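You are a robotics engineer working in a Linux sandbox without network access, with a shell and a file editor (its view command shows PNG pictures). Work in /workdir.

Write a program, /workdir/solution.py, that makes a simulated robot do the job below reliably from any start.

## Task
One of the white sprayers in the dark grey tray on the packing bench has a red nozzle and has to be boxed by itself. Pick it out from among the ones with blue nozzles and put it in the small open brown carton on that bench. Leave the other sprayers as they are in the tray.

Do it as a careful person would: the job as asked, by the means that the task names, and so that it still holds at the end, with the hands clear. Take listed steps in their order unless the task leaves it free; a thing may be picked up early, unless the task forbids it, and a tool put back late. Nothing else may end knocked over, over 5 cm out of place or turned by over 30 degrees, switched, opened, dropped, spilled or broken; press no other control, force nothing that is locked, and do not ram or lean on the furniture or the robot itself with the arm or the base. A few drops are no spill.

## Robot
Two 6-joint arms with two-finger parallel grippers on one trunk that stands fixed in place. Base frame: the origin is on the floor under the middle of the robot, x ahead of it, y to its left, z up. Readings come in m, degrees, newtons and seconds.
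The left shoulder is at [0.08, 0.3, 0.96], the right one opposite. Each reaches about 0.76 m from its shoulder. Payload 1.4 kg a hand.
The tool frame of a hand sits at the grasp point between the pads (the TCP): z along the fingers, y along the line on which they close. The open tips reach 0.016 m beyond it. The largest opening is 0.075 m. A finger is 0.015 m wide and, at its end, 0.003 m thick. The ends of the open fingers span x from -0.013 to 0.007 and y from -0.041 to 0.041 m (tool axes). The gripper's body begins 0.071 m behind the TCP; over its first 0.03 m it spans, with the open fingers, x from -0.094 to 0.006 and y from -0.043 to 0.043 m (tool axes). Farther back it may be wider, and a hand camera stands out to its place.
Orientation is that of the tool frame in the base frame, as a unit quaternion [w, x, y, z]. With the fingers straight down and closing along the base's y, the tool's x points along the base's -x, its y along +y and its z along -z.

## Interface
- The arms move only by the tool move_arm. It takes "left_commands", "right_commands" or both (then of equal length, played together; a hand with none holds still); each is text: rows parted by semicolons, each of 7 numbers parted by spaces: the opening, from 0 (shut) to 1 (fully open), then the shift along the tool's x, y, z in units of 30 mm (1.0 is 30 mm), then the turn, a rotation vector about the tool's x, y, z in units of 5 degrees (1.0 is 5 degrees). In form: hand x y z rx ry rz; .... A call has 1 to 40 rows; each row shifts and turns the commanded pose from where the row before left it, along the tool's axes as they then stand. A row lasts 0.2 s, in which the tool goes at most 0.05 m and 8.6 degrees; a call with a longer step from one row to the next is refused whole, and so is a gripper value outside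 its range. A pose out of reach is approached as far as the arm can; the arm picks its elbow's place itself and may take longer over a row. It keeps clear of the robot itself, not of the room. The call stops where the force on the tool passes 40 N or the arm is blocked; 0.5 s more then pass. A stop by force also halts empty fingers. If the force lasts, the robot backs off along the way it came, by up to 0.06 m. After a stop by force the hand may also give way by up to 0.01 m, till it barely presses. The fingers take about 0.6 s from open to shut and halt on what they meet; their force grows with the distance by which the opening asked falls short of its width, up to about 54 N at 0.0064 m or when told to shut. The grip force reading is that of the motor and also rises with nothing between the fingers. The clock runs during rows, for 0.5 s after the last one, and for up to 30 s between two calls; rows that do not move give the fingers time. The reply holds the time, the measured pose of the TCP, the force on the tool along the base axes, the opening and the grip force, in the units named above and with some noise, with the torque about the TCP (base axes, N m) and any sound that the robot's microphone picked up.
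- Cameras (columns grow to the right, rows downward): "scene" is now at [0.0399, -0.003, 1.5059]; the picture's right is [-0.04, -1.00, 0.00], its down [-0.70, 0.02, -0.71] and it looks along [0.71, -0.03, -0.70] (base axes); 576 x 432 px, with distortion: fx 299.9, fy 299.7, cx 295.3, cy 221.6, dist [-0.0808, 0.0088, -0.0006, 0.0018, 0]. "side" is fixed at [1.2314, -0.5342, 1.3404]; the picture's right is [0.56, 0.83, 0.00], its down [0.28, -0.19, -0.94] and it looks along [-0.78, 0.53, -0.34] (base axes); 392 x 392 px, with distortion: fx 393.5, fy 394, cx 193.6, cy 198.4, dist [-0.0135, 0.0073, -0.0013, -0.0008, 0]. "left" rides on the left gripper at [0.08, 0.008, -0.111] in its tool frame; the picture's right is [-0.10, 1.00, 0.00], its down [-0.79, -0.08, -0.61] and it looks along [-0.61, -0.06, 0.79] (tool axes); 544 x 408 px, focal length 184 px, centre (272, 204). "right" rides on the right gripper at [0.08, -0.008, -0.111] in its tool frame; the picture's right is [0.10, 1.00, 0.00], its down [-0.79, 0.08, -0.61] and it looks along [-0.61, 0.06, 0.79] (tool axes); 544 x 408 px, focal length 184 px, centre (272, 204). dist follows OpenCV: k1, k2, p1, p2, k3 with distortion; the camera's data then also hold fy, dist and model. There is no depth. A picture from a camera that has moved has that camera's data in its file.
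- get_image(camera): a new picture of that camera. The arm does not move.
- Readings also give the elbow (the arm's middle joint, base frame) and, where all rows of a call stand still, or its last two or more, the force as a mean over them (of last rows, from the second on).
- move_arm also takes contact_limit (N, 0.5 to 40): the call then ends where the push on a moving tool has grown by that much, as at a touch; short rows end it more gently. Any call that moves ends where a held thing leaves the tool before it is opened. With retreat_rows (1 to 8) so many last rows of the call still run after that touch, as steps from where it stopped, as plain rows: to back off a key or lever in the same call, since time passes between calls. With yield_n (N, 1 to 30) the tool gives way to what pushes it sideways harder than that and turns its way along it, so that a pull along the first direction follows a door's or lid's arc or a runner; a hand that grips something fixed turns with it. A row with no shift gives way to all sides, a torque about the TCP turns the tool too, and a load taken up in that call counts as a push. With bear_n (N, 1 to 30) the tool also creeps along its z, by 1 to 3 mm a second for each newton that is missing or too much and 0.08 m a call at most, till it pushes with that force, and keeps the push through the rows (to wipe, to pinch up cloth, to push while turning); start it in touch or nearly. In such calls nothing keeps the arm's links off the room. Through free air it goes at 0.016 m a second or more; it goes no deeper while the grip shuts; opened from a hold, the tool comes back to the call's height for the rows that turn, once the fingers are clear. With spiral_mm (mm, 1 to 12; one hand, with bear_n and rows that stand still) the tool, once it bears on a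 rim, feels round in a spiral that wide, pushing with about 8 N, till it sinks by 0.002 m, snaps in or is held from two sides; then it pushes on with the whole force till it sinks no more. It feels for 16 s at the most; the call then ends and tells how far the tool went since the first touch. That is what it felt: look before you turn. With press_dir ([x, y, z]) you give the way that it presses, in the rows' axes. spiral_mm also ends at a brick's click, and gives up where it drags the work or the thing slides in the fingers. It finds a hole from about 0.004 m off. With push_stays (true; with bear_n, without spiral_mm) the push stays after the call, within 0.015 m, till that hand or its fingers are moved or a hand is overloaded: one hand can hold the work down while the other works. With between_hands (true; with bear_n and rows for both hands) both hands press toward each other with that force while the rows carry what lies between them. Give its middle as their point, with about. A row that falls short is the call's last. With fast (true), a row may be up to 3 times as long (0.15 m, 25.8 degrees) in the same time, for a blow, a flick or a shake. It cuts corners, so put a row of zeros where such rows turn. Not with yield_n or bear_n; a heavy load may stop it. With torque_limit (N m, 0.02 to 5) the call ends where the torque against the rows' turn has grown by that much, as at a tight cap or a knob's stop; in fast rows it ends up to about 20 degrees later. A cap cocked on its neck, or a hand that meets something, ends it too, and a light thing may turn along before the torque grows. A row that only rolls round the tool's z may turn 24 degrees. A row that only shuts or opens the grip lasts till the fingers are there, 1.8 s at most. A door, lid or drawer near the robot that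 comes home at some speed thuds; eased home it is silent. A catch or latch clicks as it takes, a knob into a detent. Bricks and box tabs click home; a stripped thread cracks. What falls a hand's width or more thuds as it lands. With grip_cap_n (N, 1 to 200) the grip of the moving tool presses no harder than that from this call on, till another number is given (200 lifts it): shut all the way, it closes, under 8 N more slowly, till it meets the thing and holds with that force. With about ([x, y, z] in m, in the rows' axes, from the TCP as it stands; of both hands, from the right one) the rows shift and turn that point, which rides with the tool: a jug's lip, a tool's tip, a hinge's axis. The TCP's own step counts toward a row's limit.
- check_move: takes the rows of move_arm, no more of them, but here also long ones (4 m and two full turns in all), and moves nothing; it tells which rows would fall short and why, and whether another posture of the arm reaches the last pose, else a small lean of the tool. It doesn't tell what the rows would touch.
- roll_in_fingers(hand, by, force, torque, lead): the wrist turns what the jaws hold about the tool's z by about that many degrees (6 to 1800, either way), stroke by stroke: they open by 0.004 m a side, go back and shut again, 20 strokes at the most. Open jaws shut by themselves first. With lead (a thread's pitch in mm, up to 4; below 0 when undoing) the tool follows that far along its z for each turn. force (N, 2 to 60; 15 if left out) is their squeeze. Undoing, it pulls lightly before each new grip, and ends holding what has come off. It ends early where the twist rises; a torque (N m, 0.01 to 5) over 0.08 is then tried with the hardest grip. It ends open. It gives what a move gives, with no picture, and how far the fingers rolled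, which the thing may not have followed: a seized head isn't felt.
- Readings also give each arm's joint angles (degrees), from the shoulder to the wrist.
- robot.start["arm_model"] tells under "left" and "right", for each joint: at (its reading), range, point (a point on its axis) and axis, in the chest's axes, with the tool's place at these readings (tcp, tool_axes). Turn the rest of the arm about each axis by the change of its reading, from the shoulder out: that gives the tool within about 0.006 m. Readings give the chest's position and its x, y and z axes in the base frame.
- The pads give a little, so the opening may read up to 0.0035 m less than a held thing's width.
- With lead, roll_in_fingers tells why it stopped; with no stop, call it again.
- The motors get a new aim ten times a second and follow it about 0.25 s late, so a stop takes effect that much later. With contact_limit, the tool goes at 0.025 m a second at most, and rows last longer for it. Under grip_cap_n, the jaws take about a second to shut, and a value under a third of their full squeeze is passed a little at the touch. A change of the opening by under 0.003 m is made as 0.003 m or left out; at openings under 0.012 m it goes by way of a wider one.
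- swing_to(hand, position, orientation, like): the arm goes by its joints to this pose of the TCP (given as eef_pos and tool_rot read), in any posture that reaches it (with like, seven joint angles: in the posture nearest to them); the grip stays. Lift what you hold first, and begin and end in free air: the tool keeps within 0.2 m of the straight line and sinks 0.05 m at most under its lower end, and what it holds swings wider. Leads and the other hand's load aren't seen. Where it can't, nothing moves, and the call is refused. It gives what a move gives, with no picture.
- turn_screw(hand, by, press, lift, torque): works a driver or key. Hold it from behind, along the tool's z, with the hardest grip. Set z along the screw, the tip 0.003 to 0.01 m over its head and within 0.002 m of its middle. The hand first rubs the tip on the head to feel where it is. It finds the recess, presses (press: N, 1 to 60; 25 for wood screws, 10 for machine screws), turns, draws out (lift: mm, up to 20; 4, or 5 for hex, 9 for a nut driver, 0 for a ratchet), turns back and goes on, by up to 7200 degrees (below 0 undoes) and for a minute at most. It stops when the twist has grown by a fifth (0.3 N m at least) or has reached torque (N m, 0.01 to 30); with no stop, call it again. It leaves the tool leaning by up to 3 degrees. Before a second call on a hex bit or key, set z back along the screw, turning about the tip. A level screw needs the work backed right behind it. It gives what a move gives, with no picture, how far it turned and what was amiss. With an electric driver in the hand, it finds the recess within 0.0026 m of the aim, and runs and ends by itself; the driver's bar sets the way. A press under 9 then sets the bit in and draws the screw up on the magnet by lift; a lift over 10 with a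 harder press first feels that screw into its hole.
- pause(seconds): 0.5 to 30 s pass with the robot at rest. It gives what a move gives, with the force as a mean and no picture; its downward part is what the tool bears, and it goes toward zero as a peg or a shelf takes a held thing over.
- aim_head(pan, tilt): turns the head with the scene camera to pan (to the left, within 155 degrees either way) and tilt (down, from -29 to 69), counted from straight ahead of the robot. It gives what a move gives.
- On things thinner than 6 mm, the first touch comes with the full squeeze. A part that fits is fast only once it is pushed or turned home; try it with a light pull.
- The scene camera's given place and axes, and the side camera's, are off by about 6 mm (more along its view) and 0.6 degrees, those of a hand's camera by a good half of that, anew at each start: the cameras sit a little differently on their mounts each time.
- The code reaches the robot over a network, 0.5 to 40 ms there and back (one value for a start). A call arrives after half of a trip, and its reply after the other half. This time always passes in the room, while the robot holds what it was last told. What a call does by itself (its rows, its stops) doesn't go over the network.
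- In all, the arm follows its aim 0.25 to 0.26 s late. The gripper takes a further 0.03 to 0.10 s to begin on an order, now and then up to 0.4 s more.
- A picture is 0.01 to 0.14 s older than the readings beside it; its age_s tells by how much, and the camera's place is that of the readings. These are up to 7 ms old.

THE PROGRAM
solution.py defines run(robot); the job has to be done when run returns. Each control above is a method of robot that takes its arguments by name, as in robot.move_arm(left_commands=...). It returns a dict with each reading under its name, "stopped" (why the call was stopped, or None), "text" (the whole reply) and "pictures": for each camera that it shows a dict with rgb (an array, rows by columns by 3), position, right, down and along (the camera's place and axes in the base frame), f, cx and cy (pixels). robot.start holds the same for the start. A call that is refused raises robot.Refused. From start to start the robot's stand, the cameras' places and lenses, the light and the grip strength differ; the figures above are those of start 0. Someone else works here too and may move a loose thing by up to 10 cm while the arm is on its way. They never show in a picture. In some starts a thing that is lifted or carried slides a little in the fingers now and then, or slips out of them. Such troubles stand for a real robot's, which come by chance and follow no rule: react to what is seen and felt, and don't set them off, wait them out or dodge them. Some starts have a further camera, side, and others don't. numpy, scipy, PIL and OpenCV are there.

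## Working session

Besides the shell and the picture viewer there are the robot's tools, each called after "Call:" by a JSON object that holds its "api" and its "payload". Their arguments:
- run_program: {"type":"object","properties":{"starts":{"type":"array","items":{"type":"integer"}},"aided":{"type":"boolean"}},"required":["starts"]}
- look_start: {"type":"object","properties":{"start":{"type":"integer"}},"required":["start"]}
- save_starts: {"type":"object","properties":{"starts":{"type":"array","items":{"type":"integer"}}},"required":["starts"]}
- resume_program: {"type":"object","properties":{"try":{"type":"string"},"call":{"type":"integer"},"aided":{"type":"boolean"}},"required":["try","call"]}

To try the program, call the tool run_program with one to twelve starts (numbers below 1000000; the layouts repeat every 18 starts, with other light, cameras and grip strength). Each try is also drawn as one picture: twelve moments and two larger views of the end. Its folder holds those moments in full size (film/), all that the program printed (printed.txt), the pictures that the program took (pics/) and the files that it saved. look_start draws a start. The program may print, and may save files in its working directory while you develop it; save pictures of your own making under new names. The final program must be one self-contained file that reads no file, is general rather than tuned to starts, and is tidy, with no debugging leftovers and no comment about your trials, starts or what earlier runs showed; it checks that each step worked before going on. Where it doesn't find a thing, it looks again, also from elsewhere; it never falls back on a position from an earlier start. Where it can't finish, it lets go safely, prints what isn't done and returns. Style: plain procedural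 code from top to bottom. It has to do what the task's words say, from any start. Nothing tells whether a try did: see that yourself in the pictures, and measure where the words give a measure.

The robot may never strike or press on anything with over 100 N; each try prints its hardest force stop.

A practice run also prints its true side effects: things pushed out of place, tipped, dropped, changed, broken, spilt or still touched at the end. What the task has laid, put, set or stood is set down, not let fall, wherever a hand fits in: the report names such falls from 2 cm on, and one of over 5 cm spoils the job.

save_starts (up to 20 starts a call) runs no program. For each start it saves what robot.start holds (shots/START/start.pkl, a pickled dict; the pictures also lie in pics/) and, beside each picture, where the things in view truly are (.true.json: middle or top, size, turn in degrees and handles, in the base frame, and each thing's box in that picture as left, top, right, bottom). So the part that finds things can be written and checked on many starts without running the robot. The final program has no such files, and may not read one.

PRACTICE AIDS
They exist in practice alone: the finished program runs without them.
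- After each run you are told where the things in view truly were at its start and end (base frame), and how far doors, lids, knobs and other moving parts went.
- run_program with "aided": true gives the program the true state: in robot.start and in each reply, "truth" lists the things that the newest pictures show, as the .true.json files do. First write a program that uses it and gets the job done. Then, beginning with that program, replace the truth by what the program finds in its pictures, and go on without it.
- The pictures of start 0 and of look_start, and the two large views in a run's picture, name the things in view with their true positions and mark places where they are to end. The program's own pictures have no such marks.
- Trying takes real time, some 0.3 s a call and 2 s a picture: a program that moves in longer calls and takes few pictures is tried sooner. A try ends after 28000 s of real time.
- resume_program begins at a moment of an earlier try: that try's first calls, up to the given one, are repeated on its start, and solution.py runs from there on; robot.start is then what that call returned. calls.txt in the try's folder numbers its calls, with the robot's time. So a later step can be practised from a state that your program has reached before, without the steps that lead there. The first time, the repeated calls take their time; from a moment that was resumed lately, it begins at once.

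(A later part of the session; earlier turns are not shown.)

View /workdir/runs/008_start20/film.png

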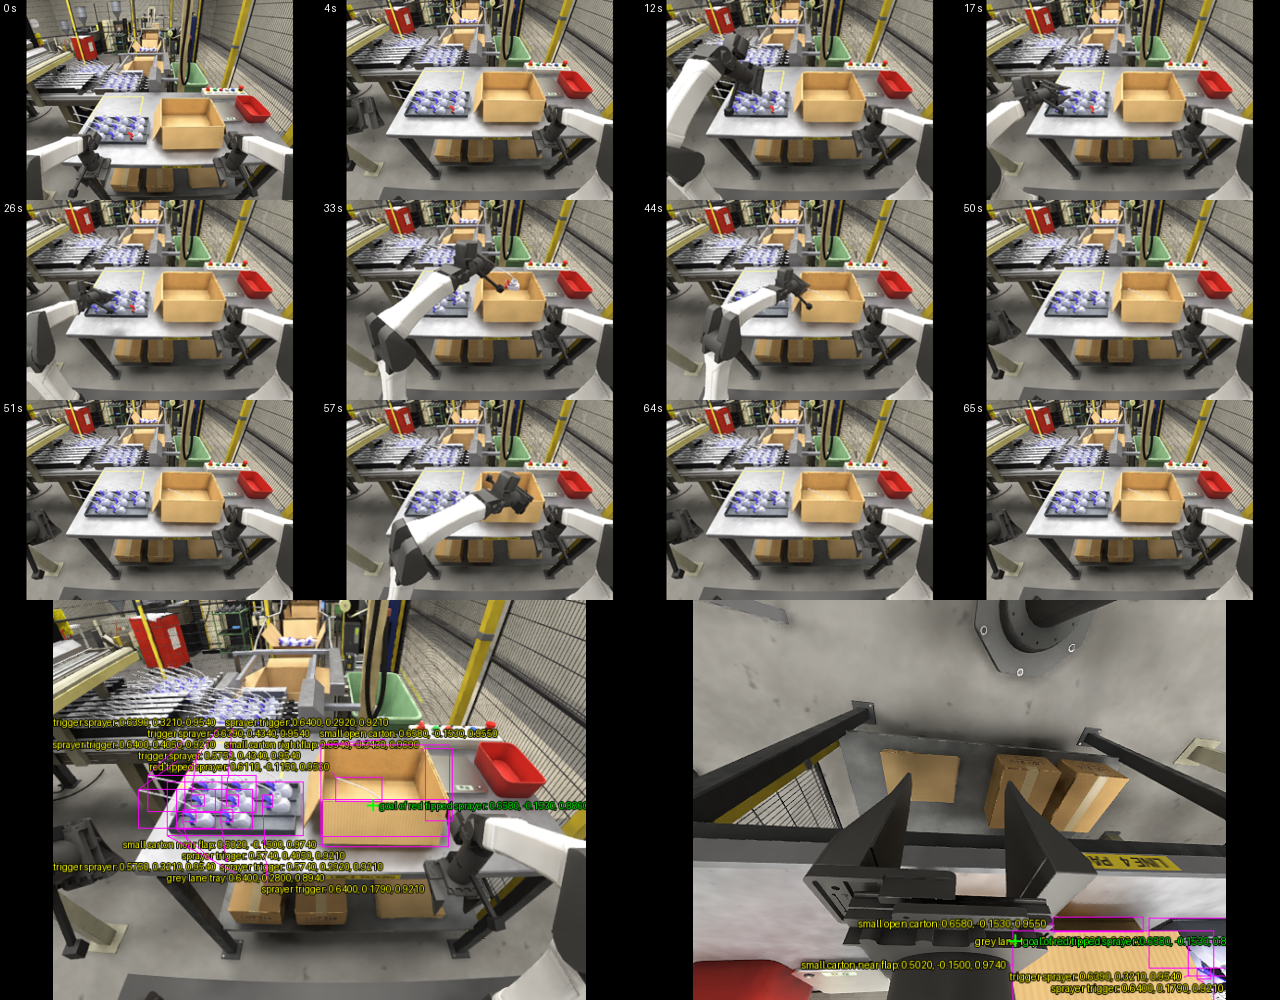

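```bash
cd /workdir; wc -l dev/src.py; sed -n 1,360p dev/src.py
```

```text
756 dev/src.py
"""Take the sprayer with the red nozzle out of the tray and stand it in the small open carton.

The left hand pinches the sprayer by the end of its dip tube, which keeps the hand clear of the
other sprayers and of the carton's rim. A pose is a pair (position, rotation matrix), in metres
and in the base frame. Things are found by fitting their shapes to the pictures.
"""
import cv2
import numpy as np
from scipy.interpolate import CubicSpline
from scipy.optimize import least_squares
from scipy.spatial.transform import Rotation

UP = np.array([0., 0., 1.])


# ---------------------------------------------------------------- geometry

def unit(v):
    v = np.asarray(v, float)
    return v / np.linalg.norm(v, axis=-1, keepdims=True)


def dot(a, b):
    return (a * b).sum(-1)


def turn(rotvec):
    return Rotation.from_rotvec(rotvec).as_matrix()


def rotvec(R):
    return Rotation.from_matrix(R).as_rotvec()


def frame(z, x):
    """The rotation with this z axis whose x axis is nearest to x."""
    z = unit(z)
    x = unit(x - z * np.dot(x, z))
    return np.column_stack([x, np.cross(z, x), z])


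def put(pose, points):
    """Points of a body at its pose, or at each of a stack of poses."""
    return pose[0][..., None, :] + points @ np.swapaxes(pose[1], -1, -2)


def chain(a, b):
    """The pose b, given in the frame a (or in each of a stack), in the frame that a is given in."""
    return a[0] + a[1] @ b[0], a[1] @ b[1]


def inverse(a):
    return -a[0] @ a[1], a[1].T


def shifted(pose, shift):
    return pose[0] + shift, pose[1]


def curve(points, count):
    along = np.r_[0, np.cumsum(np.linalg.norm(np.diff(points, axis=0), axis=1))]
    return CubicSpline(along, points)(np.linspace(0, along[-1], count))


def climb(score, spread, count=250, rounds=20):
    """Maximise score(samples, share of rounds done) about zero by the cross-entropy method."""
    rng = np.random.default_rng(0)
    mean, cov = np.zeros(len(spread)), np.diag(np.square(spread))
    for i in range(rounds):
        samples = np.vstack([mean, rng.multivariate_normal(mean, cov, count)])
        scores = score(samples, i / rounds)
        top = np.argsort(-scores)[:count // 8]
        steps = samples[top] - mean
        mean, cov = samples[top].mean(0), .35 * cov + .65 * steps.T @ steps / len(top)
    return scores[top[0]], samples[top[0]]


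# ---------------------------------------------------------------- shapes

# The sprayer standing on its head. The origin is the middle of its red parts, x is toward the tube's end.
TUBE = curve([(-2.7, 0, 3.2), (-1.3, 0, 5.4), (.7, 0, 7), (3.6, 0, 8.3), (7.6, 0, 9.6), (11.8, 0, 10.7)], 36) / 100
RED = np.array([(x, .85 * np.cos(a), .85 * np.sin(a) - 1.6) for x in (-.5, .7) for a in np.arange(8) * np.pi / 4]
               + [(x, y, z) for x, _, z in curve([(-1.1, 0, -.5), (-.2, 0, 1.2), (1.2, 0, 2.5)], 7)
                  for y in (-.55, 0, .55)]) / 100
WHITE = np.array([(x, 0, z) for x, z in [(-1.9, -2.2), (-3.4, -2.4), (-4.9, -2.4), (-5.9, -1.4), (-4.4, -1), (-2.9, -1),
                                         (-5.2, 0), (-3.4, .4), (-3, 1.8), (-3.8, 1.8), (-2.2, 1.6)]]) / 100
HEAD = np.array([(x, y, z) for x, z in [(-5.9, -3.2), (-6.8, -1.2), (-5.9, .8), (-.9, -3.2), (.8, -2.7), (1.1, 2.1), (-4.4, 3)]
                 for y in (-1.2, 1.2)]) / 100
SPRAYER = np.vstack([HEAD, TUBE[::5]])
HEEL = np.array([-.059, 0, -.032])
PINCH = np.array([.092, 0, .1001])
PINCH_AXIS = unit([1, 0, .265])
RESTING = [(np.eye(3), .036), (turn([np.pi / 2, 0, 0]), .014), (turn([-np.pi / 2, 0, 0]), .014)]

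# The carton. The origin is on the bench under its middle; its four flaps hang outward.
HALF = np.array([.13, .165])
WALL, FLOOR, RIM = .008, .006, .152
FLAP_OUT, FLAP_DOWN = .047, .116
MOUTH = np.array([(x * HALF[0], y * HALF[1], RIM) for x in np.linspace(-.85, .85, 5) for y in np.linspace(-.85, .85, 6)])


def carton_edges():
    """Points on the edges of the flaps, and the way the edge runs at each."""
    points, ways = [], []
    for k, side in [(0, -1), (0, 1), (1, -1), (1, 1)]:
        out, along = np.eye(3)[k] * side, np.eye(3)[1 - k] * (HALF[1 - k] - .002)
        hinge, hang = out * (HALF[k] + .002) + UP * (RIM - .002), out * FLAP_OUT - UP * FLAP_DOWN
        for t in np.linspace(-.95, .95, 16):
            points += [hinge + along * t, hinge + hang + along * t]
            ways += [along, along]
        for t in np.linspace(.1, .95, 7):
            points += [hinge + hang * t - along, hinge + hang * t + along]
            ways += [hang, hang]
    return np.array(points), unit(ways)


EDGES, EDGE_WAYS = carton_edges()

# The left arm and hand.
MAX_OPENING, RELEASE_OPENING = .075, .03
CAMERA = np.array([.08, .008, -.111])
SHOULDER = np.array([.06, .3, .96])
UPPER_ARM, FOREARM = .264, .252


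def hand_points(opening):
    """Points on the fingers, the gripper's body, the wrist and the camera, in the tool frame."""
    fingers = [(x, side * (opening / 2 + thick), z) for side in (-1, 1)
               for z, back, thick in [(.016, -.013, .003), (-.005, -.02, .008), (-.025, -.035, .013),
                                      (-.045, -.06, .018), (-.061, -.094, .021)] for x in np.linspace(back, .007, 4)]
    body = [(x, y, z) for x in np.linspace(-.094, .006, 6) for y in np.linspace(-.043, .043, 5) for z in (-.071, -.101)]
    wrist = [(-.044 + .033 * np.cos(a), .033 * np.sin(a), z)
             for a in np.arange(8) * np.pi / 4 for z in np.linspace(-.12, -.24, 5)]
    camera = [(.087 + x, .008 + y, -.12 + z) for x in (-.014, .014) for y in (-.014, .014) for z in (-.014, .014)]
    return np.array(fingers + body + wrist + camera + [(x, .008, -.125) for x in (.02, .04, .06)])


HAND = hand_points(RELEASE_OPENING)


def reach_margin(tool):
    """How far tool poses lie within the arm's stretch and the wrist's bend and roll (4 mm to a degree)."""
    x, _, z = np.moveaxis(tool[1], -1, 0)
    wrist = tool[0] - .0436 * x - .1666 * z
    out = unit((wrist - SHOULDER) * [1, 1, 0])
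    side = np.cross(UP, out)
    link = unit(z - side * dot(z, side)[..., None])
    span = wrist - .0738 * link - SHOULDER - .02 * out
    stretch = np.linalg.norm(span, axis=-1)
    forearm = np.arccos(np.clip((stretch ** 2 + FOREARM ** 2 - UPPER_ARM ** 2) / (2 * stretch * FOREARM), -1, 1)) + .24
    bend = np.degrees(np.arctan2(dot(np.cross(span, link), side), dot(span, link)) - forearm)
    level = np.cross(side, link)
    roll = np.degrees(np.arctan2(dot(x, np.cross(z, level)), dot(x, level)))
    return np.min([UPPER_ARM + FOREARM - stretch, stretch - .15, (87 - abs(bend)) * .004, (117 - abs(roll)) * .004], axis=0)


def from_walls(carton, points):
    """How far points lie outside the carton's walls, and how far above its rim."""
    x, y, z = np.moveaxis((points - carton[0]) @ carton[1], -1, 0)
    return np.maximum(np.abs(x) - HALF[0], np.abs(y) - HALF[1]), z - RIM


def room_inside(carton, points):
    """The least clearance of points that have to be within the carton or above it."""
    out, above = from_walls(carton, points)
    within, above = -out - WALL, above + .5 * np.maximum(out, 0)
    return (np.hypot(np.maximum(within, 0), np.maximum(above, 0)) + np.minimum(np.maximum(within, above), 0)).min(-1)


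def room_outside(carton, points):
    """The least clearance of points that have to be outside the carton and its flaps."""
    out, above = from_walls(carton, points)
    return np.maximum(out - np.clip(-.42 * above, 0, FLAP_OUT), above).min()


def is_inside(carton, point):
    out, above = from_walls(carton, point)
    return out < -WALL and above < 0


# ---------------------------------------------------------------- pictures

def pixels(view, points):
    d = (points - view['eye']) @ view['axes']
    depth = np.maximum(d[..., 2], .01)
    x, y = d[..., 0] / depth, d[..., 1] / depth
    k1, k2, p1, p2, k3 = view['dist']
    r = np.minimum(x * x + y * y, 3)
    s = 1 + r * (k1 + r * (k2 + r * k3))
    bent = np.stack([x * s + 2 * p1 * x * y + p2 * (r + 2 * x * x), y * s + p1 * (r + 2 * y * y) + 2 * p2 * x * y], -1)
    return bent * np.diag(view['K'])[:2] + view['K'][:2, 2]


def rays(view, uv):
    xy = cv2.undistortPoints(np.asarray(uv, float).reshape(-1, 1, 2), view['K'], view['dist'])[:, 0]
    return unit(np.c_[xy, np.ones(len(xy))] @ view['axes'].T)


def at_height(view, uv, z):
    ray = rays(view, uv)[0]
    return view['eye'] + ray * (z - view['eye'][2]) / min(ray[2], -1e-3)


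def lookup(image, uv, layer=0):
    """Interpolated values of an image (or of one of a stack), and whether each place is in it."""
    h, w = image.shape[-2:]
    x, y = np.clip(uv[..., 0], 0, w - 1.001), np.clip(uv[..., 1], 0, h - 1.001)
    fx, fy, flat = x % 1, y % 1, image.ravel()
    n = (layer * h + y.astype(int)) * w + x.astype(int)
    values = (flat[n] * (1 - fx) + flat[n + 1] * fx) * (1 - fy) + (flat[n + w] * (1 - fx) + flat[n + w + 1] * fx) * fy
    return values, (x == uv[..., 0]) & (y == uv[..., 1])


def make_view(picture):
    """A picture's camera, and maps of how red, brown and colourless its pixels are."""
    rgb = picture['rgb'].astype(np.float32)
    bright = rgb.mean(2)
    plain = (np.ptp(rgb, axis=2) < .3 * bright) & (bright > 50) & (bright < 235)
    gain = bright[plain].mean() / rgb[plain].mean(0) if plain.sum() > 1000 else np.ones(3, np.float32)
    r, g, b = cv2.split(cv2.GaussianBlur(np.minimum(rgb * gain, 255 * gain.min()), (0, 0), .6))
    grey, strongest = np.minimum(np.minimum(r, g), b), np.maximum(r, b)
    return dict(
        rgb=picture['rgb'], eye=np.array(picture['position'], float), grey=grey,
        axes=frame(picture['along'], np.array(picture['right'], float)),
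        K=np.array([[picture['f'], 0, picture['cx'] - .5], [0, picture.get('fy', picture['f']), picture['cy'] - .5], [0, 0, 1]]),
        dist=np.array(picture.get('dist', np.zeros(5)), float),
        red=np.clip(((r - np.maximum(g, b) - 1.5 * np.maximum(g - b, 0)) / (r + 25) - .12) / .25, 0, 1),
        brown=np.clip(((np.minimum(r, g) - b) / (g + 60) - .05) / .17, 0, 1) * (r > .97 * g) * (g - b > .3 * (r - b)),
        plain=np.clip((.45 - (strongest - grey) / (strongest + 20)) / .2, 0, 1))


def square_up(view, room, tilts, yaws, skip=lambda uv: False):
    """The small turn of a camera that lines the picture's straight edges up with the room's axes.

    tilts and yaws are the angles to try, in degrees. Returns None if the edges do not tell."""
    lines = cv2.createLineSegmentDetector().detect(cv2.cvtColor(view['rgb'], cv2.COLOR_RGB2GRAY))[0]
    if lines is None:
        return None
    ends = lines.reshape(-1, 2, 2).astype(float)
    length = np.linalg.norm(ends[:, 0] - ends[:, 1], axis=1)
    keep = (length > 14) & np.logical_not(skip(ends.mean(1)))
    if keep.sum() < 20:
        return None
    normals, weight = unit(np.cross(rays(view, ends[keep, 0]), rays(view, ends[keep, 1]))), np.minimum(length[keep], 80)

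    def misfit(x):
        return np.abs(normals @ np.swapaxes(turn(x), -1, -2) @ room).min(-1)

    grid = np.radians(np.stack(np.meshgrid(tilts, tilts, yaws), -1).reshape(-1, 3))
    doubt = np.radians([max(tilts), max(tilts), max(yaws)]) / 2
    x = grid[np.argmax(np.exp(-(misfit(grid) / .018) ** 2) @ weight / weight.sum() - .01 * ((grid / doubt) ** 2).sum(1))]
    for slack in (.015, .008, .008):
        trust = np.sqrt(weight / 30) / (1 + (misfit(x) / slack) ** 2) / .01
        x = least_squares(lambda y: np.r_[trust * misfit(y), y / doubt], x).x
    LOG('  square', np.degrees(x).round(1), '%.2f' % (np.exp(-(misfit(x) / .012) ** 2) @ weight / weight.sum()), len(weight))  #D
    return x if np.exp(-(misfit(x) / .012) ** 2) @ weight > .28 * weight.sum() else None


def head_view(job):
    """A picture from the head, set level. It also tells which way the room's edges run."""
    view = make_view(job['robot'].get_image(camera='scene')['pictures']['scene'])
    x = square_up(view, np.eye(3), np.linspace(-1.5, 1.5, 5), np.arange(-45, 46))
    if x is not None:
        job['room'] = turn(-x[2] * UP)
        view['axes'] = job['room'] @ turn(x) @ view['axes']
    return view


def hand_view(job):
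    """A picture from the hand, set level. It also tells how far the hand's reading is turned from the truth."""
    view = make_view(job['robot'].get_image(camera='left')['pictures']['left'])
    angles = np.arange(-9, 10)
    x = square_up(view, job['room'], angles, angles, lambda uv: (uv[:, 1] > 175) & (np.abs(uv[:, 0] - 283) < 145))
    if x is not None:
        job['sag'] = turn(x)
    view['axes'] = job['sag'] @ view['axes']
    return view


# ---------------------------------------------------------------- finding the carton

def carton_likeness(view, places, blur):
    """For rows of x, y, z and yaw: how well the carton's outline follows the brown in the picture."""
    poses = places[:, :3], turn(places[:, 3:] * UP)
    edge, mouth = pixels(view, put(poses, EDGES)), pixels(view, put(poses, MOUTH))
    across = unit((pixels(view, put(poses, EDGES + .002 * EDGE_WAYS)) - edge + 1e-9)[..., ::-1] * [1, -1])
    across *= blur * np.sign(((edge - mouth.mean(1)[:, None]) * across).sum(2))[..., None]
    brown = cv2.GaussianBlur(view['brown'], (0, 0), .6 * blur)
    (inner, inner_seen), (outer, outer_seen) = lookup(brown, edge - across), lookup(brown, edge + across)
    return ((inner - outer) * inner_seen * outer_seen).mean(1) + .3 * lookup(brown, mouth)[0].mean(1)


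def fit_carton(view, place, spread):
    score, step = climb(lambda x, done: carton_likeness(view, place + x, 6 if done < .25 else 3 if done < .5 else 1.5), spread)
    place = place + step
    LOG('  carton %.2f' % score, mm(place[:3]), np.degrees(place[3]).round(1))  #D
    return (place[:3], turn(place[3] * UP)) if score > .38 else None


def spot_carton(job, view):
    """The carton's pose, searched for all over the space before the robot."""
    yaw = rotvec(job['room'])[2]
    places = np.array([(x, y, z, yaw) for x in np.arange(.4, .9, .025) for y in np.arange(-.5, .5, .025)
                       for z in np.arange(.75, 1, .05)])
    return fit_carton(view, places[np.argmax(carton_likeness(view, places, 8))], [.02, .02, .03, .1])


# ---------------------------------------------------------------- finding the sprayer

def red_spots(view):
    """The pixels of each patch of red."""
    red = (view['red'] > .5).astype(np.uint8)
    count, labels = cv2.connectedComponents(cv2.dilate(red, np.ones((5, 5), np.uint8)))
    spots = [np.argwhere((labels == k) & (red > 0))[:, ::-1].astype(float) for k in range(1, count)]
    return [spot for spot in spots if len(spot) >= 10]


def pixels_per_metre(view, point):
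    offset = point - view['eye']
    return view['K'][0, 0] / np.linalg.norm(offset) / max(unit(offset) @ view['axes'][:, 2], .1) ** .5


def could_be_nozzle(view, spot, point):
    return 1.5e-4 < len(spot) / pixels_per_metre(view, point) ** 2 < 25e-4


def focus(view, spot, point):
    """The view with what a fit needs about one red spot: maps of white, and of thin white lines by direction."""
    scale = pixels_per_metre(view, point) / 1000
    column, row = spot.mean(0).astype(int)
    span = int(60 * scale) + 1
    full_white = np.percentile(view['grey'][max(row - span, 0):row + span, max(column - span, 0):column + span], 90)
    white = np.clip((view['grey'] / max(full_white, 1) - .35) / .25, 0, 1) * view['plain']
    light = cv2.GaussianBlur(np.log(view['grey'] + 20), (0, 0), .6)

    def beside(angle, gap):
        moves = [np.float32([[1, 0, s * np.cos(angle) - gap * np.sin(angle)], [0, 1, s * np.sin(angle) + gap * np.cos(angle)]])
                 for s in (-2, 0, 2)]
        return sum(cv2.warpAffine(light, m, light.shape[::-1], borderMode=cv2.BORDER_REPLICATE) for m in moves) / 3

    lines = []
    for angle in np.arange(8) * np.pi / 8:
        middle, contrast = beside(angle, 0), 0
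        for gap in (max(2, 3 * scale), max(2.5, 6 * scale)):
            a, b = middle - beside(angle, -gap), middle - beside(angle, gap)
            contrast = np.maximum(contrast, np.maximum(np.minimum(a, b), -.4 * np.maximum(a, b)))
        lines.append(np.tanh(contrast / .12) * white)
    blurred = [gain * np.array([cv2.GaussianBlur(m, (0, 0), blur) for m in lines])
               for blur, gain in ((max(1.5, 4 * scale), 2), (max(.7, 1.2 * scale), 1.2))]
    return dict(view, scale=scale, white=white, lines=blurred, spot=spot[np.linspace(0, len(spot) - 1, 30).astype(int)])


def focus_near(view, point, within):
    """The view focused on the red spot that lies within a distance of the line of sight to a point, or None."""
    offset = point - view['eye']
    spots = [spot for spot in red_spots(view) if could_be_nozzle(view, spot, point)]
    gaps = [np.linalg.norm(rays(view, spot.mean(0))[0] * np.linalg.norm(offset) - offset) for spot in spots]
    LOG('  gaps', mm(sorted(gaps)[:2]))  #D
    return focus(view, spots[np.argmin(gaps)], point) if spots and min(gaps) < within else None
```

```bash
cd /workdir; sed -n 360,760p dev/src.py
```

```text
def sprayer_likeness(view, poses, fine):
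    """How well the sprayer at each of the poses explains the tube, the red and the white in a focused view."""
    tube = pixels(view, put(poses, np.vstack([TUBE, TUBE[-1] + np.arange(1, 5)[:, None] * .004 * PINCH_AXIS])))
    slope = np.gradient(tube, axis=1)
    layer = np.round(np.arctan2(slope[..., 1], slope[..., 0]) * 8 / np.pi).astype(int) % 8
    line, seen = lookup(view['lines'][fine], tube, layer)
    line = np.where(seen, line, .25)
    red = pixels(view, put(poses, RED))
    redness, red_seen = lookup(view['red'], red)
    gaps = np.sqrt(((red[:, :, None] - view['spot']) ** 2).sum(3).min(1))
    whiteness, white_seen = lookup(view['white'], pixels(view, put(poses, WHITE)))
    return ((line[:, :-4].sum(1) - line[:, -4:].sum(1)) / len(TUBE)
            + .5 * np.where(red_seen, redness, .6).mean(1)
            + .7 * np.exp(-(gaps / (1 + view['scale'] * (4 if fine else 7))) ** 2).mean(1)
            + .3 * np.where(white_seen, whiteness, .7).mean(1))


def fit_sprayer(views, guess, spread, penalty, **effort):
    """The score and the pose of the best fit near a guess."""
    def near(x):
        return guess[0] + x[..., :3], turn(x[..., 3:]) @ guess[1]

    def score(x, done):
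        return np.mean([sprayer_likeness(view, near(x), int(done > .3)) for view in views], 0) - penalty(x)

    best, step = climb(score, spread, **effort)
    return best, near(step)


def fit_resting(views, guess, **effort):
    """Fit a sprayer that rests on something level: it is free to shift and to yaw, and hardly to tilt."""
    return fit_sprayer(views, guess, [.006, .006, .006, .02, .02, .06],
                       lambda x: ((x / [.1, .1, .05, .2, .2, 3]) ** 2).sum(1), **effort)


def search_resting(view, bench):
    """The score and pose of the best fit to a focused view, over all yaws and all ways to rest on the bench."""
    yaws = turn(np.radians(np.arange(0, 360, 4))[:, None] * UP)
    fits = []
    for lie, height in RESTING:
        point = at_height(view, view['spot'].mean(0), bench + height)
        scores = sprayer_likeness(view, (np.tile(point, (len(yaws), 1)), yaws @ lie), 0)
        peaks = [k for k in np.argsort(-scores) if scores[k] >= max(scores[k - 1], scores[(k + 1) % len(yaws)])]
        fits += [fit_resting([view], (point, yaws[k] @ lie), count=150, rounds=14) for k in peaks[:3]]
    LOG('  search', [('%.2f' % s, mm(p[0]), ypr(p[1])) for s, p in sorted(fits, key=lambda fit: -fit[0])[:3]])  #D
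    return max(fits, key=lambda fit: fit[0])


def spot_sprayer(view, bench):
    """The score and pose of the red spot within reach that looks most like the sprayer; a score of 0 if none."""
    fits = [(0, None)]
    for spot in red_spots(view):
        point = at_height(view, spot.mean(0), bench + .03)
        if point[0] > .25 and np.linalg.norm(point - SHOULDER) < .9 and could_be_nozzle(view, spot, point):
            fits.append(search_resting(focus(view, spot, point), bench))
    return max(fits, key=lambda fit: fit[0])


# ---------------------------------------------------------------- moving

def read_tool(reply):
    return np.array(reply['left_eef_pos'], float), Rotation.from_quat(np.roll(reply['left_tool_rot'], -1)).as_matrix()


def about_camera(tool, R):
    return tool[0] + (tool[1] - R @ tool[1]) @ CAMERA, R @ tool[1]


def true_tool(job):
    """The tool's pose as read, corrected for the turn that the hand's camera has shown."""
    return about_camera(read_tool(job['reply']), job['sag'])


def play(job, aims, step, **limits):
    """Move in straight lines through the commanded poses. False if the arm was stopped."""
    rows = []
    MARG = []  #D
    for aim in aims:
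        position, R = job['aim']
        spin = rotvec(R.T @ aim[1])
        count = int(max(np.linalg.norm(aim[0] - position) / step, np.degrees(np.linalg.norm(spin)) / 200 / step)) + 1
        for i in range(count):
            shift = (aim[0] - position) @ R @ turn(spin * i / count) / count
            MARG.append(reach_margin((position + (aim[0] - position) * (i + 1) / count, R @ turn(spin * (i + 1) / count))))  #D
            rows.append([job['opening'] / MAX_OPENING, *shift / .03, *np.degrees(spin) / count / 5])
        job['aim'] = aim
    for i in range(0, len(rows), 40):
        text = '; '.join(' '.join(f'{value:.4f}' for value in row) for row in rows[i:i + 40])
        job['reply'] = job['robot'].move_arm(left_commands=text, **limits)
        LOG('move t', job['reply']['time_s'], mm(job['aim'][0]), 'off', mm(read_tool(job['reply'])[0] - job['aim'][0]), deg(read_tool(job['reply'])[1] @ job['aim'][1].T), 'F', job['reply']['left_wrist_force'], 'w', job['reply']['left_gripper_width'], job['reply']['left_finger_force'], 'STOP ' + job['reply']['text'] if job['reply']['stopped'] or 'out of reach' in job['reply']['text'] else '', 'reach', mm(min(MARG)))  #D
        if job['reply']['stopped'] or 'out of reach' in job['reply']['text']:
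            job['aim'] = read_tool(job['reply'])
            return False
    return True


def move(job, *tools, step=.03):
    """Move the tool through true poses. False if the arm was stopped or has not got there."""
    aims = [about_camera(tool, job['sag'].T) for tool in tools]
    return play(job, aims, step) and np.linalg.norm(true_tool(job)[0] - tools[-1][0]) < .03


def settle(job, tool):
    """Take up what the soft joints leave between the tool and a true pose."""
    for _ in range(3):
        short = tool[0] - true_tool(job)[0]
        if np.linalg.norm(short) < .003:
            break
        if not play(job, [shifted(job['aim'], .8 * short)], .01):
            return False
    return True


def set_fingers(job, opening, steps=1):
    """Take the fingers to an opening in even steps, with the arm at rest."""
    openings = [*np.linspace(job['opening'], opening, steps + 1)[1:], opening, opening]
    text = '; '.join(f'{value / MAX_OPENING:.3f} 0 0 0 0 0 0' for value in openings)
    job['reply'], job['opening'] = job['robot'].move_arm(left_commands=text, grip_cap_n=25), opening
    LOG('fingers t', job['reply']['time_s'], 'w', job['reply']['left_gripper_width'], job['reply']['left_finger_force'], job['reply']['stopped'])  #D


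def is_holding(job):
    return job['opening'] == 0 and .001 < job['reply']['left_gripper_width'] < .007


def pointing(tilt, heading, roll):
    """The tool tilted up from straight down toward a heading, and rolled; in degrees."""
    return Rotation.from_euler('ZYZ', [heading, 180 - tilt, roll], degrees=True).as_matrix()


REST = np.array([.3, .4, 1.14]), pointing(50, 15, 0)
LOOKOUTS = [(.6, .3), (.5, .1), (.7, .15), (.5, .5), (.45, -.1)]


def rise(job, bench, points):
    """The tool's pose straight above where it is, with these points of it clear of all on the bench."""
    tool = true_tool(job)
    return shifted(tool, max(bench + RIM + .04 - put(tool, points)[:, 2].min(), 0) * UP)


def withdraw(job, bench):
    """Back the empty hand off, lift it above all that stands on the bench and bring it beside the trunk."""
    tool, high = true_tool(job), rise(job, bench, HAND)
    back = -.05 * tool[1][:, 2] * (high[0][2] > tool[0][2])
    return move(job, shifted(tool, back), shifted(high, back * [1, 1, 0]), REST) or move(job, rise(job, bench, HAND), REST)


def gaze(target, distance, elevation, bench):
    """A tool pose above all on the bench whose camera sees a target clear of the fingers, or None."""
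    way = unit((target - SHOULDER) * [1, 1, 0])
    heading, elevation = np.degrees(np.arctan2(way[1], way[0])), np.radians(elevation)
    eye = target + distance * (np.sin(elevation) * UP - np.cos(elevation) * way)
    turns = [pointing(tilt, heading + swing, roll)
             for tilt in range(20, 91, 10) for swing in (0, -20, 20) for roll in (0, 30, 60, 90)]
    turns.sort(key=lambda R: -unit(target - eye) @ R @ unit([-.13, 0, 1]) + .05 * (1 + R[:, 0] @ UP))
    for R in turns:
        tool = eye - R @ CAMERA, R
        if reach_margin(tool) > .01 and put(tool, HAND)[:, 2].min() > bench + RIM + .04:
            return tool
    return None


# ---------------------------------------------------------------- planning

def pinch(roll, lean):
    """The tool's pose on the tube in the sprayer's frame, with the camera on the side of the head.

    The fingers come in rolled about the tube from straight above it, and lean toward the head; in degrees."""
    R = frame(np.cross([0, 1, 0], PINCH_AXIS), -PINCH_AXIS)
    R = turn(-np.radians(roll) * PINCH_AXIS) @ R @ turn([0, np.radians(lean), 0])
    return PINCH + .002 * R[:, 2], R


def approach(sprayer, grip):
    """Tool poses that close in on the tube, each with the whole sprayer in view, and the pose of the pinch."""
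    tool = chain(sprayer, grip)
    stations = [(.09, .08, .11), (.06, .03, .04), (.04, 0, 0), (0, 0, 0)]
    return [shifted(tool, -back * tool[1][:, 2] - aside * sprayer[1][:, 0] + up * UP) for back, aside, up in stations]


def worry(margins, wanted):
    """A cost that grows steeply as margins fall below what is wanted; summed over the first axis."""
    return (np.logaddexp(0, (wanted - np.asarray(margins)) / .004) ** 2).sum(0)


def plan_set_down(carton, grip):
    """The least margin and the sprayer's poses on a way from above the carton down to its floor.

    The sprayer ends on its heel, not rolled, and with its tube lifted as little as the hand needs.
    A way is given by x, y, yaw and pitch at the floor and by how those, and the roll, differ above the rim."""
    def way(x):
        poses = []
        for t in np.linspace(1, 0, 6):
            east, north, yaw, pitch = (x[..., :4] + x[..., 4:8] * t).T
            R = Rotation.from_euler('ZXY', np.stack([yaw, x[..., 8] * t, -pitch], -1)).as_matrix()
            height = FLOOR + (RIM + .03) * t - (R[..., 2, :] @ HEAD.T).min(-1)
            poses.append((carton[0] + np.stack([east, north, height], -1) @ carton[1].T, carton[1] @ R))
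        return poses

    def margins(x):
        poses = way(x)
        found = [-WALL - from_walls(carton, put(at_rest(poses[-1]), SPRAYER))[0].max(-1)]
        for pose in poses:
            tool = chain(pose, grip)
            found += [room_inside(carton, put(pose, SPRAYER)), room_inside(carton, put(tool, HAND)), reach_margin(tool)]
        return found

    def cost(x):
        return worry(margins(x), .018) + (4 * (x[:, 3] - .05)) ** 2 + ((x[:, 4:] * [4, 4, 1, 1, 1]) ** 2).sum(1)

    seeds = np.array([(east, north, yaw, pitch, 0, 0, 0, 0, 0) for east in (-.06, -.02) for north in (-.04, .01, .06)
                      for yaw in np.radians(np.arange(-180, 180, 15)) for pitch in (.3, .6)])
    seed = seeds[np.argmin(cost(seeds))]
    x = seed + climb(lambda x, _: -cost(seed + x), [.03, .03, .2, .15, .02, .02, .1, .1, .1], rounds=25)[1]
    LOG('  plan', mm(x[:2]), np.degrees(x[2:4]).round(), mm(x[4:6]), np.degrees(x[6:]).round(), mm(margins(x)[0]), mm(np.reshape(margins(x)[1:], (-1, 3)).min(0)))  #D
    return min(margins(x)), way(x)


def at_rest(sprayer):
    """Where a sprayer that stands on its heel comes to rest when its tube is let down."""
    R = turn(np.arctan2(sprayer[1][..., 1:2, 0], sprayer[1][..., 0:1, 0]) * UP)
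    return sprayer[0] + (sprayer[1] - R) @ HEEL, R


def plan_let_down(carton, sprayer, tool):
    """The tool pose to which the open hand slides off the tube's end, with the lower finger as low as it can be."""
    rest = at_rest(sprayer)
    beyond = rest[0] + rest[1] @ (TUBE[-1] + [.018, 0, 0])
    lower_pad = np.array([0, -np.sign(tool[1][2, 1]) * RELEASE_OPENING / 2, 0])

    def end(x):
        R = turn(x[..., 1:]) @ tool[1]
        return beyond + x[..., :1] * UP - R @ lower_pad, R

    def score(x, _):
        margins = room_inside(carton, put(end(x), HAND)), reach_margin(end(x))
        return -worry(margins, .012) - ((x * [60, 3, 3, 3]) ** 2).sum(1)

    x = climb(score, [.03, .15, .15, .15])[1]
    LOG('  let down', mm(x[0]), np.degrees(x[1:]).round(), mm([room_inside(carton, put(end(x), HAND)), reach_margin(end(x))]))  #D
    return end(x)


def choose_grip(carton, sprayer):
    """The first pinch with which the arm can both take the sprayer and set it down, or None."""
    for lean in (30, 15, 45, 0):
        for roll in (70, 90, 50, 110, -70, -90, -50, -110):
            grip = pinch(roll, lean)
            tools = approach(sprayer, grip)
            points = np.vstack([put(tool, HAND) for tool in tools])
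            if (min(map(reach_margin, tools)) > .005 and room_outside(carton, points) > .015
                    and points[:, 2].min() > carton[0][2] and plan_set_down(carton, grip)[0] > .008):
                LOG('  grip', roll, lean)  #D
                return grip
    return None


# ---------------------------------------------------------------- the steps

def find_carton(job):
    """The carton's pose and the head's view that showed it; the head turns on until it is seen."""
    for pan, tilt in [(0, 45), (-25, 45), (25, 45), (0, 60)]:
        job['robot'].aim_head(pan=pan, tilt=tilt)
        view = head_view(job)
        carton = spot_carton(job, view)
        if carton:
            return carton, view
    return None, None


def find_sprayer(job, carton, view, expected):
    """The red sprayer's pose as the hand's camera sees it, or None.

    The hand looks where the head's view shows it, then where it is expected, then all over the bench."""
    bench = carton[0][2]
    score, rough = spot_sprayer(view, bench)
    places = [rough[0]] if score > 1.2 else []
    places += expected + [carton[0]] + [np.array([x, y, bench]) for x, y in LOOKOUTS]
    for place in places:
        tool = gaze(place + .04 * UP, .31, 55 if is_inside(carton, place) else 42, bench)
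        if tool and move(job, tool):
            score, sprayer = spot_sprayer(hand_view(job), bench)
            if score > 1.4:
                return sprayer
    return None


def take(job, carton, sprayer):
    """Close in on the tube, looking at each station, and pinch it. Returns the sprayer's pose, or None."""
    grip = choose_grip(carton, sprayer)
    if grip is None:
        return None
    set_fingers(job, .045)
    views = []
    for station, within in [(0, .04), (1, .02), (2, .015), (3, .012), (3, .012), (3, .012)]:
        tool = approach(sprayer, grip)[station]
        if not move(job, tool, step=.03 if station < 3 else .012) or station == 3 and not settle(job, tool):
            return None
        view = focus_near(hand_view(job), sprayer[0], within)
        if view is None:
            return None
        views = views[-3:] + [view]
        score, sprayer = fit_resting(views, sprayer)
        miss = (chain(sprayer, grip)[0] - true_tool(job)[0]) @ tool[1]
        LOG('  station', station, '%.2f' % score, mm(sprayer[0]), ypr(sprayer[1]), 'miss', mm(miss))  #D
        if score < 1.4:
            return None
        if station == 3 and np.abs(miss).max() < .005:
            break
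    set_fingers(job, 0)
    return sprayer if is_holding(job) else None


def look_at_grip(job, grip):
    """The tool's pose in the frame of the held sprayer as the hand's camera now sees it, or None."""
    view = hand_view(job)
    tool = true_tool(job)
    guess = chain(tool, inverse(grip))
    view = focus_near(view, guess[0], .06)
    if view is None or not is_holding(job):
        return None
    lever = guess[1] @ PINCH
    slack = (guess[0] + lever - tool[0]) @ tool[1] * [0, 1, 0]

    def penalty(x):
        slide = (x[:, :3] + turn(x[:, 3:]) @ lever - lever) @ tool[1] + slack
        return ((slide / [.025, .01, .015]) ** 2).sum(1) + ((x[:, 3:] @ tool[1] / [1.5, .8, .8]) ** 2).sum(1)

    score, sprayer = fit_sprayer([view], guess, [.008] * 3 + [.08] * 3, penalty, count=300, rounds=24)
    LOG('  in hand %.2f' % score, mm(sprayer[0]), ypr(sprayer[1]), 'pinch', mm((put(sprayer, PINCH[None])[0] - tool[0]) @ tool[1]), 'turned', deg(guess[1].T @ sprayer[1]))  #D
    return chain(inverse(sprayer), tool) if score > 1.2 else None


def let_go(job, carton, sprayer, tool):
    """Open the fingers slowly on a sprayer that has touched down, and slide them off its tube."""
    set_fingers(job, RELEASE_OPENING, steps=4)
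    return move(job, plan_let_down(carton, sprayer, tool), step=.008)


def carry(job, carton, sprayer):
    """Lift the pinched sprayer and stand it in the carton; if that can't be done, set it back where it was."""
    bench = carton[0][2]
    grip = chain(inverse(sprayer), true_tool(job))
    if move(job, shifted(true_tool(job), .06 * UP), step=.015):
        grip = look_at_grip(job, grip) or grip
    for _ in range(3):
        if not is_holding(job):
            return
        way = plan_set_down(carton, grip)[1]
        if not move(job, rise(job, bench, put(inverse(grip), HEAD)), chain(way[0], grip)):
            continue
        grip = look_at_grip(job, grip) or grip
        margin, way = plan_set_down(carton, grip)
        tools = [chain(pose, grip) for pose in way]
        if (margin > .005 and is_holding(job) and move(job, *tools[:-1], step=.02)
                and move(job, tools[-1], step=.01) and settle(job, tools[-1])):
            let_go(job, carton, way[-1], tools[-1])
            return
    if is_holding(job):
        tool = chain(sprayer, grip)
        move(job, rise(job, bench, put(inverse(grip), HEAD)), shifted(tool, (RIM + .04) * UP))
        move(job, tool, step=.015)


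def box_sprayer(job):
    """Look, and box the sprayer, till it is seen in the carton. Returns what is left undone, or None."""
    expected = []
    for tries_left in range(6, -1, -1):
        carton, view = find_carton(job)
        if carton is None:
            return 'the carton was not found'
        bench = carton[0][2]
        sprayer = find_sprayer(job, carton, view, expected)
        if sprayer is None or is_inside(carton, sprayer[0]) or not tries_left:
            break
        sprayer = take(job, carton, sprayer)
        if sprayer is not None:
            rough = focus_near(view, sprayer[0], .04)
            offset = sprayer[0] - at_height(view, rough['spot'].mean(0), bench + .036) if rough else 0
            LOG('  offset', mm(offset))  #D
            carry(job, shifted(carton, offset), sprayer)
        if job['opening'] == 0:
            set_fingers(job, .045, steps=4)
        withdraw(job, bench)
    withdraw(job, bench)
    if sprayer is None:
        return 'the red sprayer was not found'
    return None if is_inside(carton, sprayer[0]) else 'the red sprayer could not be brought into the carton'


def run(robot):
    job = dict(robot=robot, reply=robot.start, aim=read_tool(robot.start), opening=MAX_OPENING, sag=np.eye(3), room=np.eye(3))
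    move(job, shifted(job['aim'], [-.01, 0, .08]), REST)
    undone = box_sprayer(job)
    print(f'Not done: {undone}.' if undone else 'The red sprayer is in the carton.')
```

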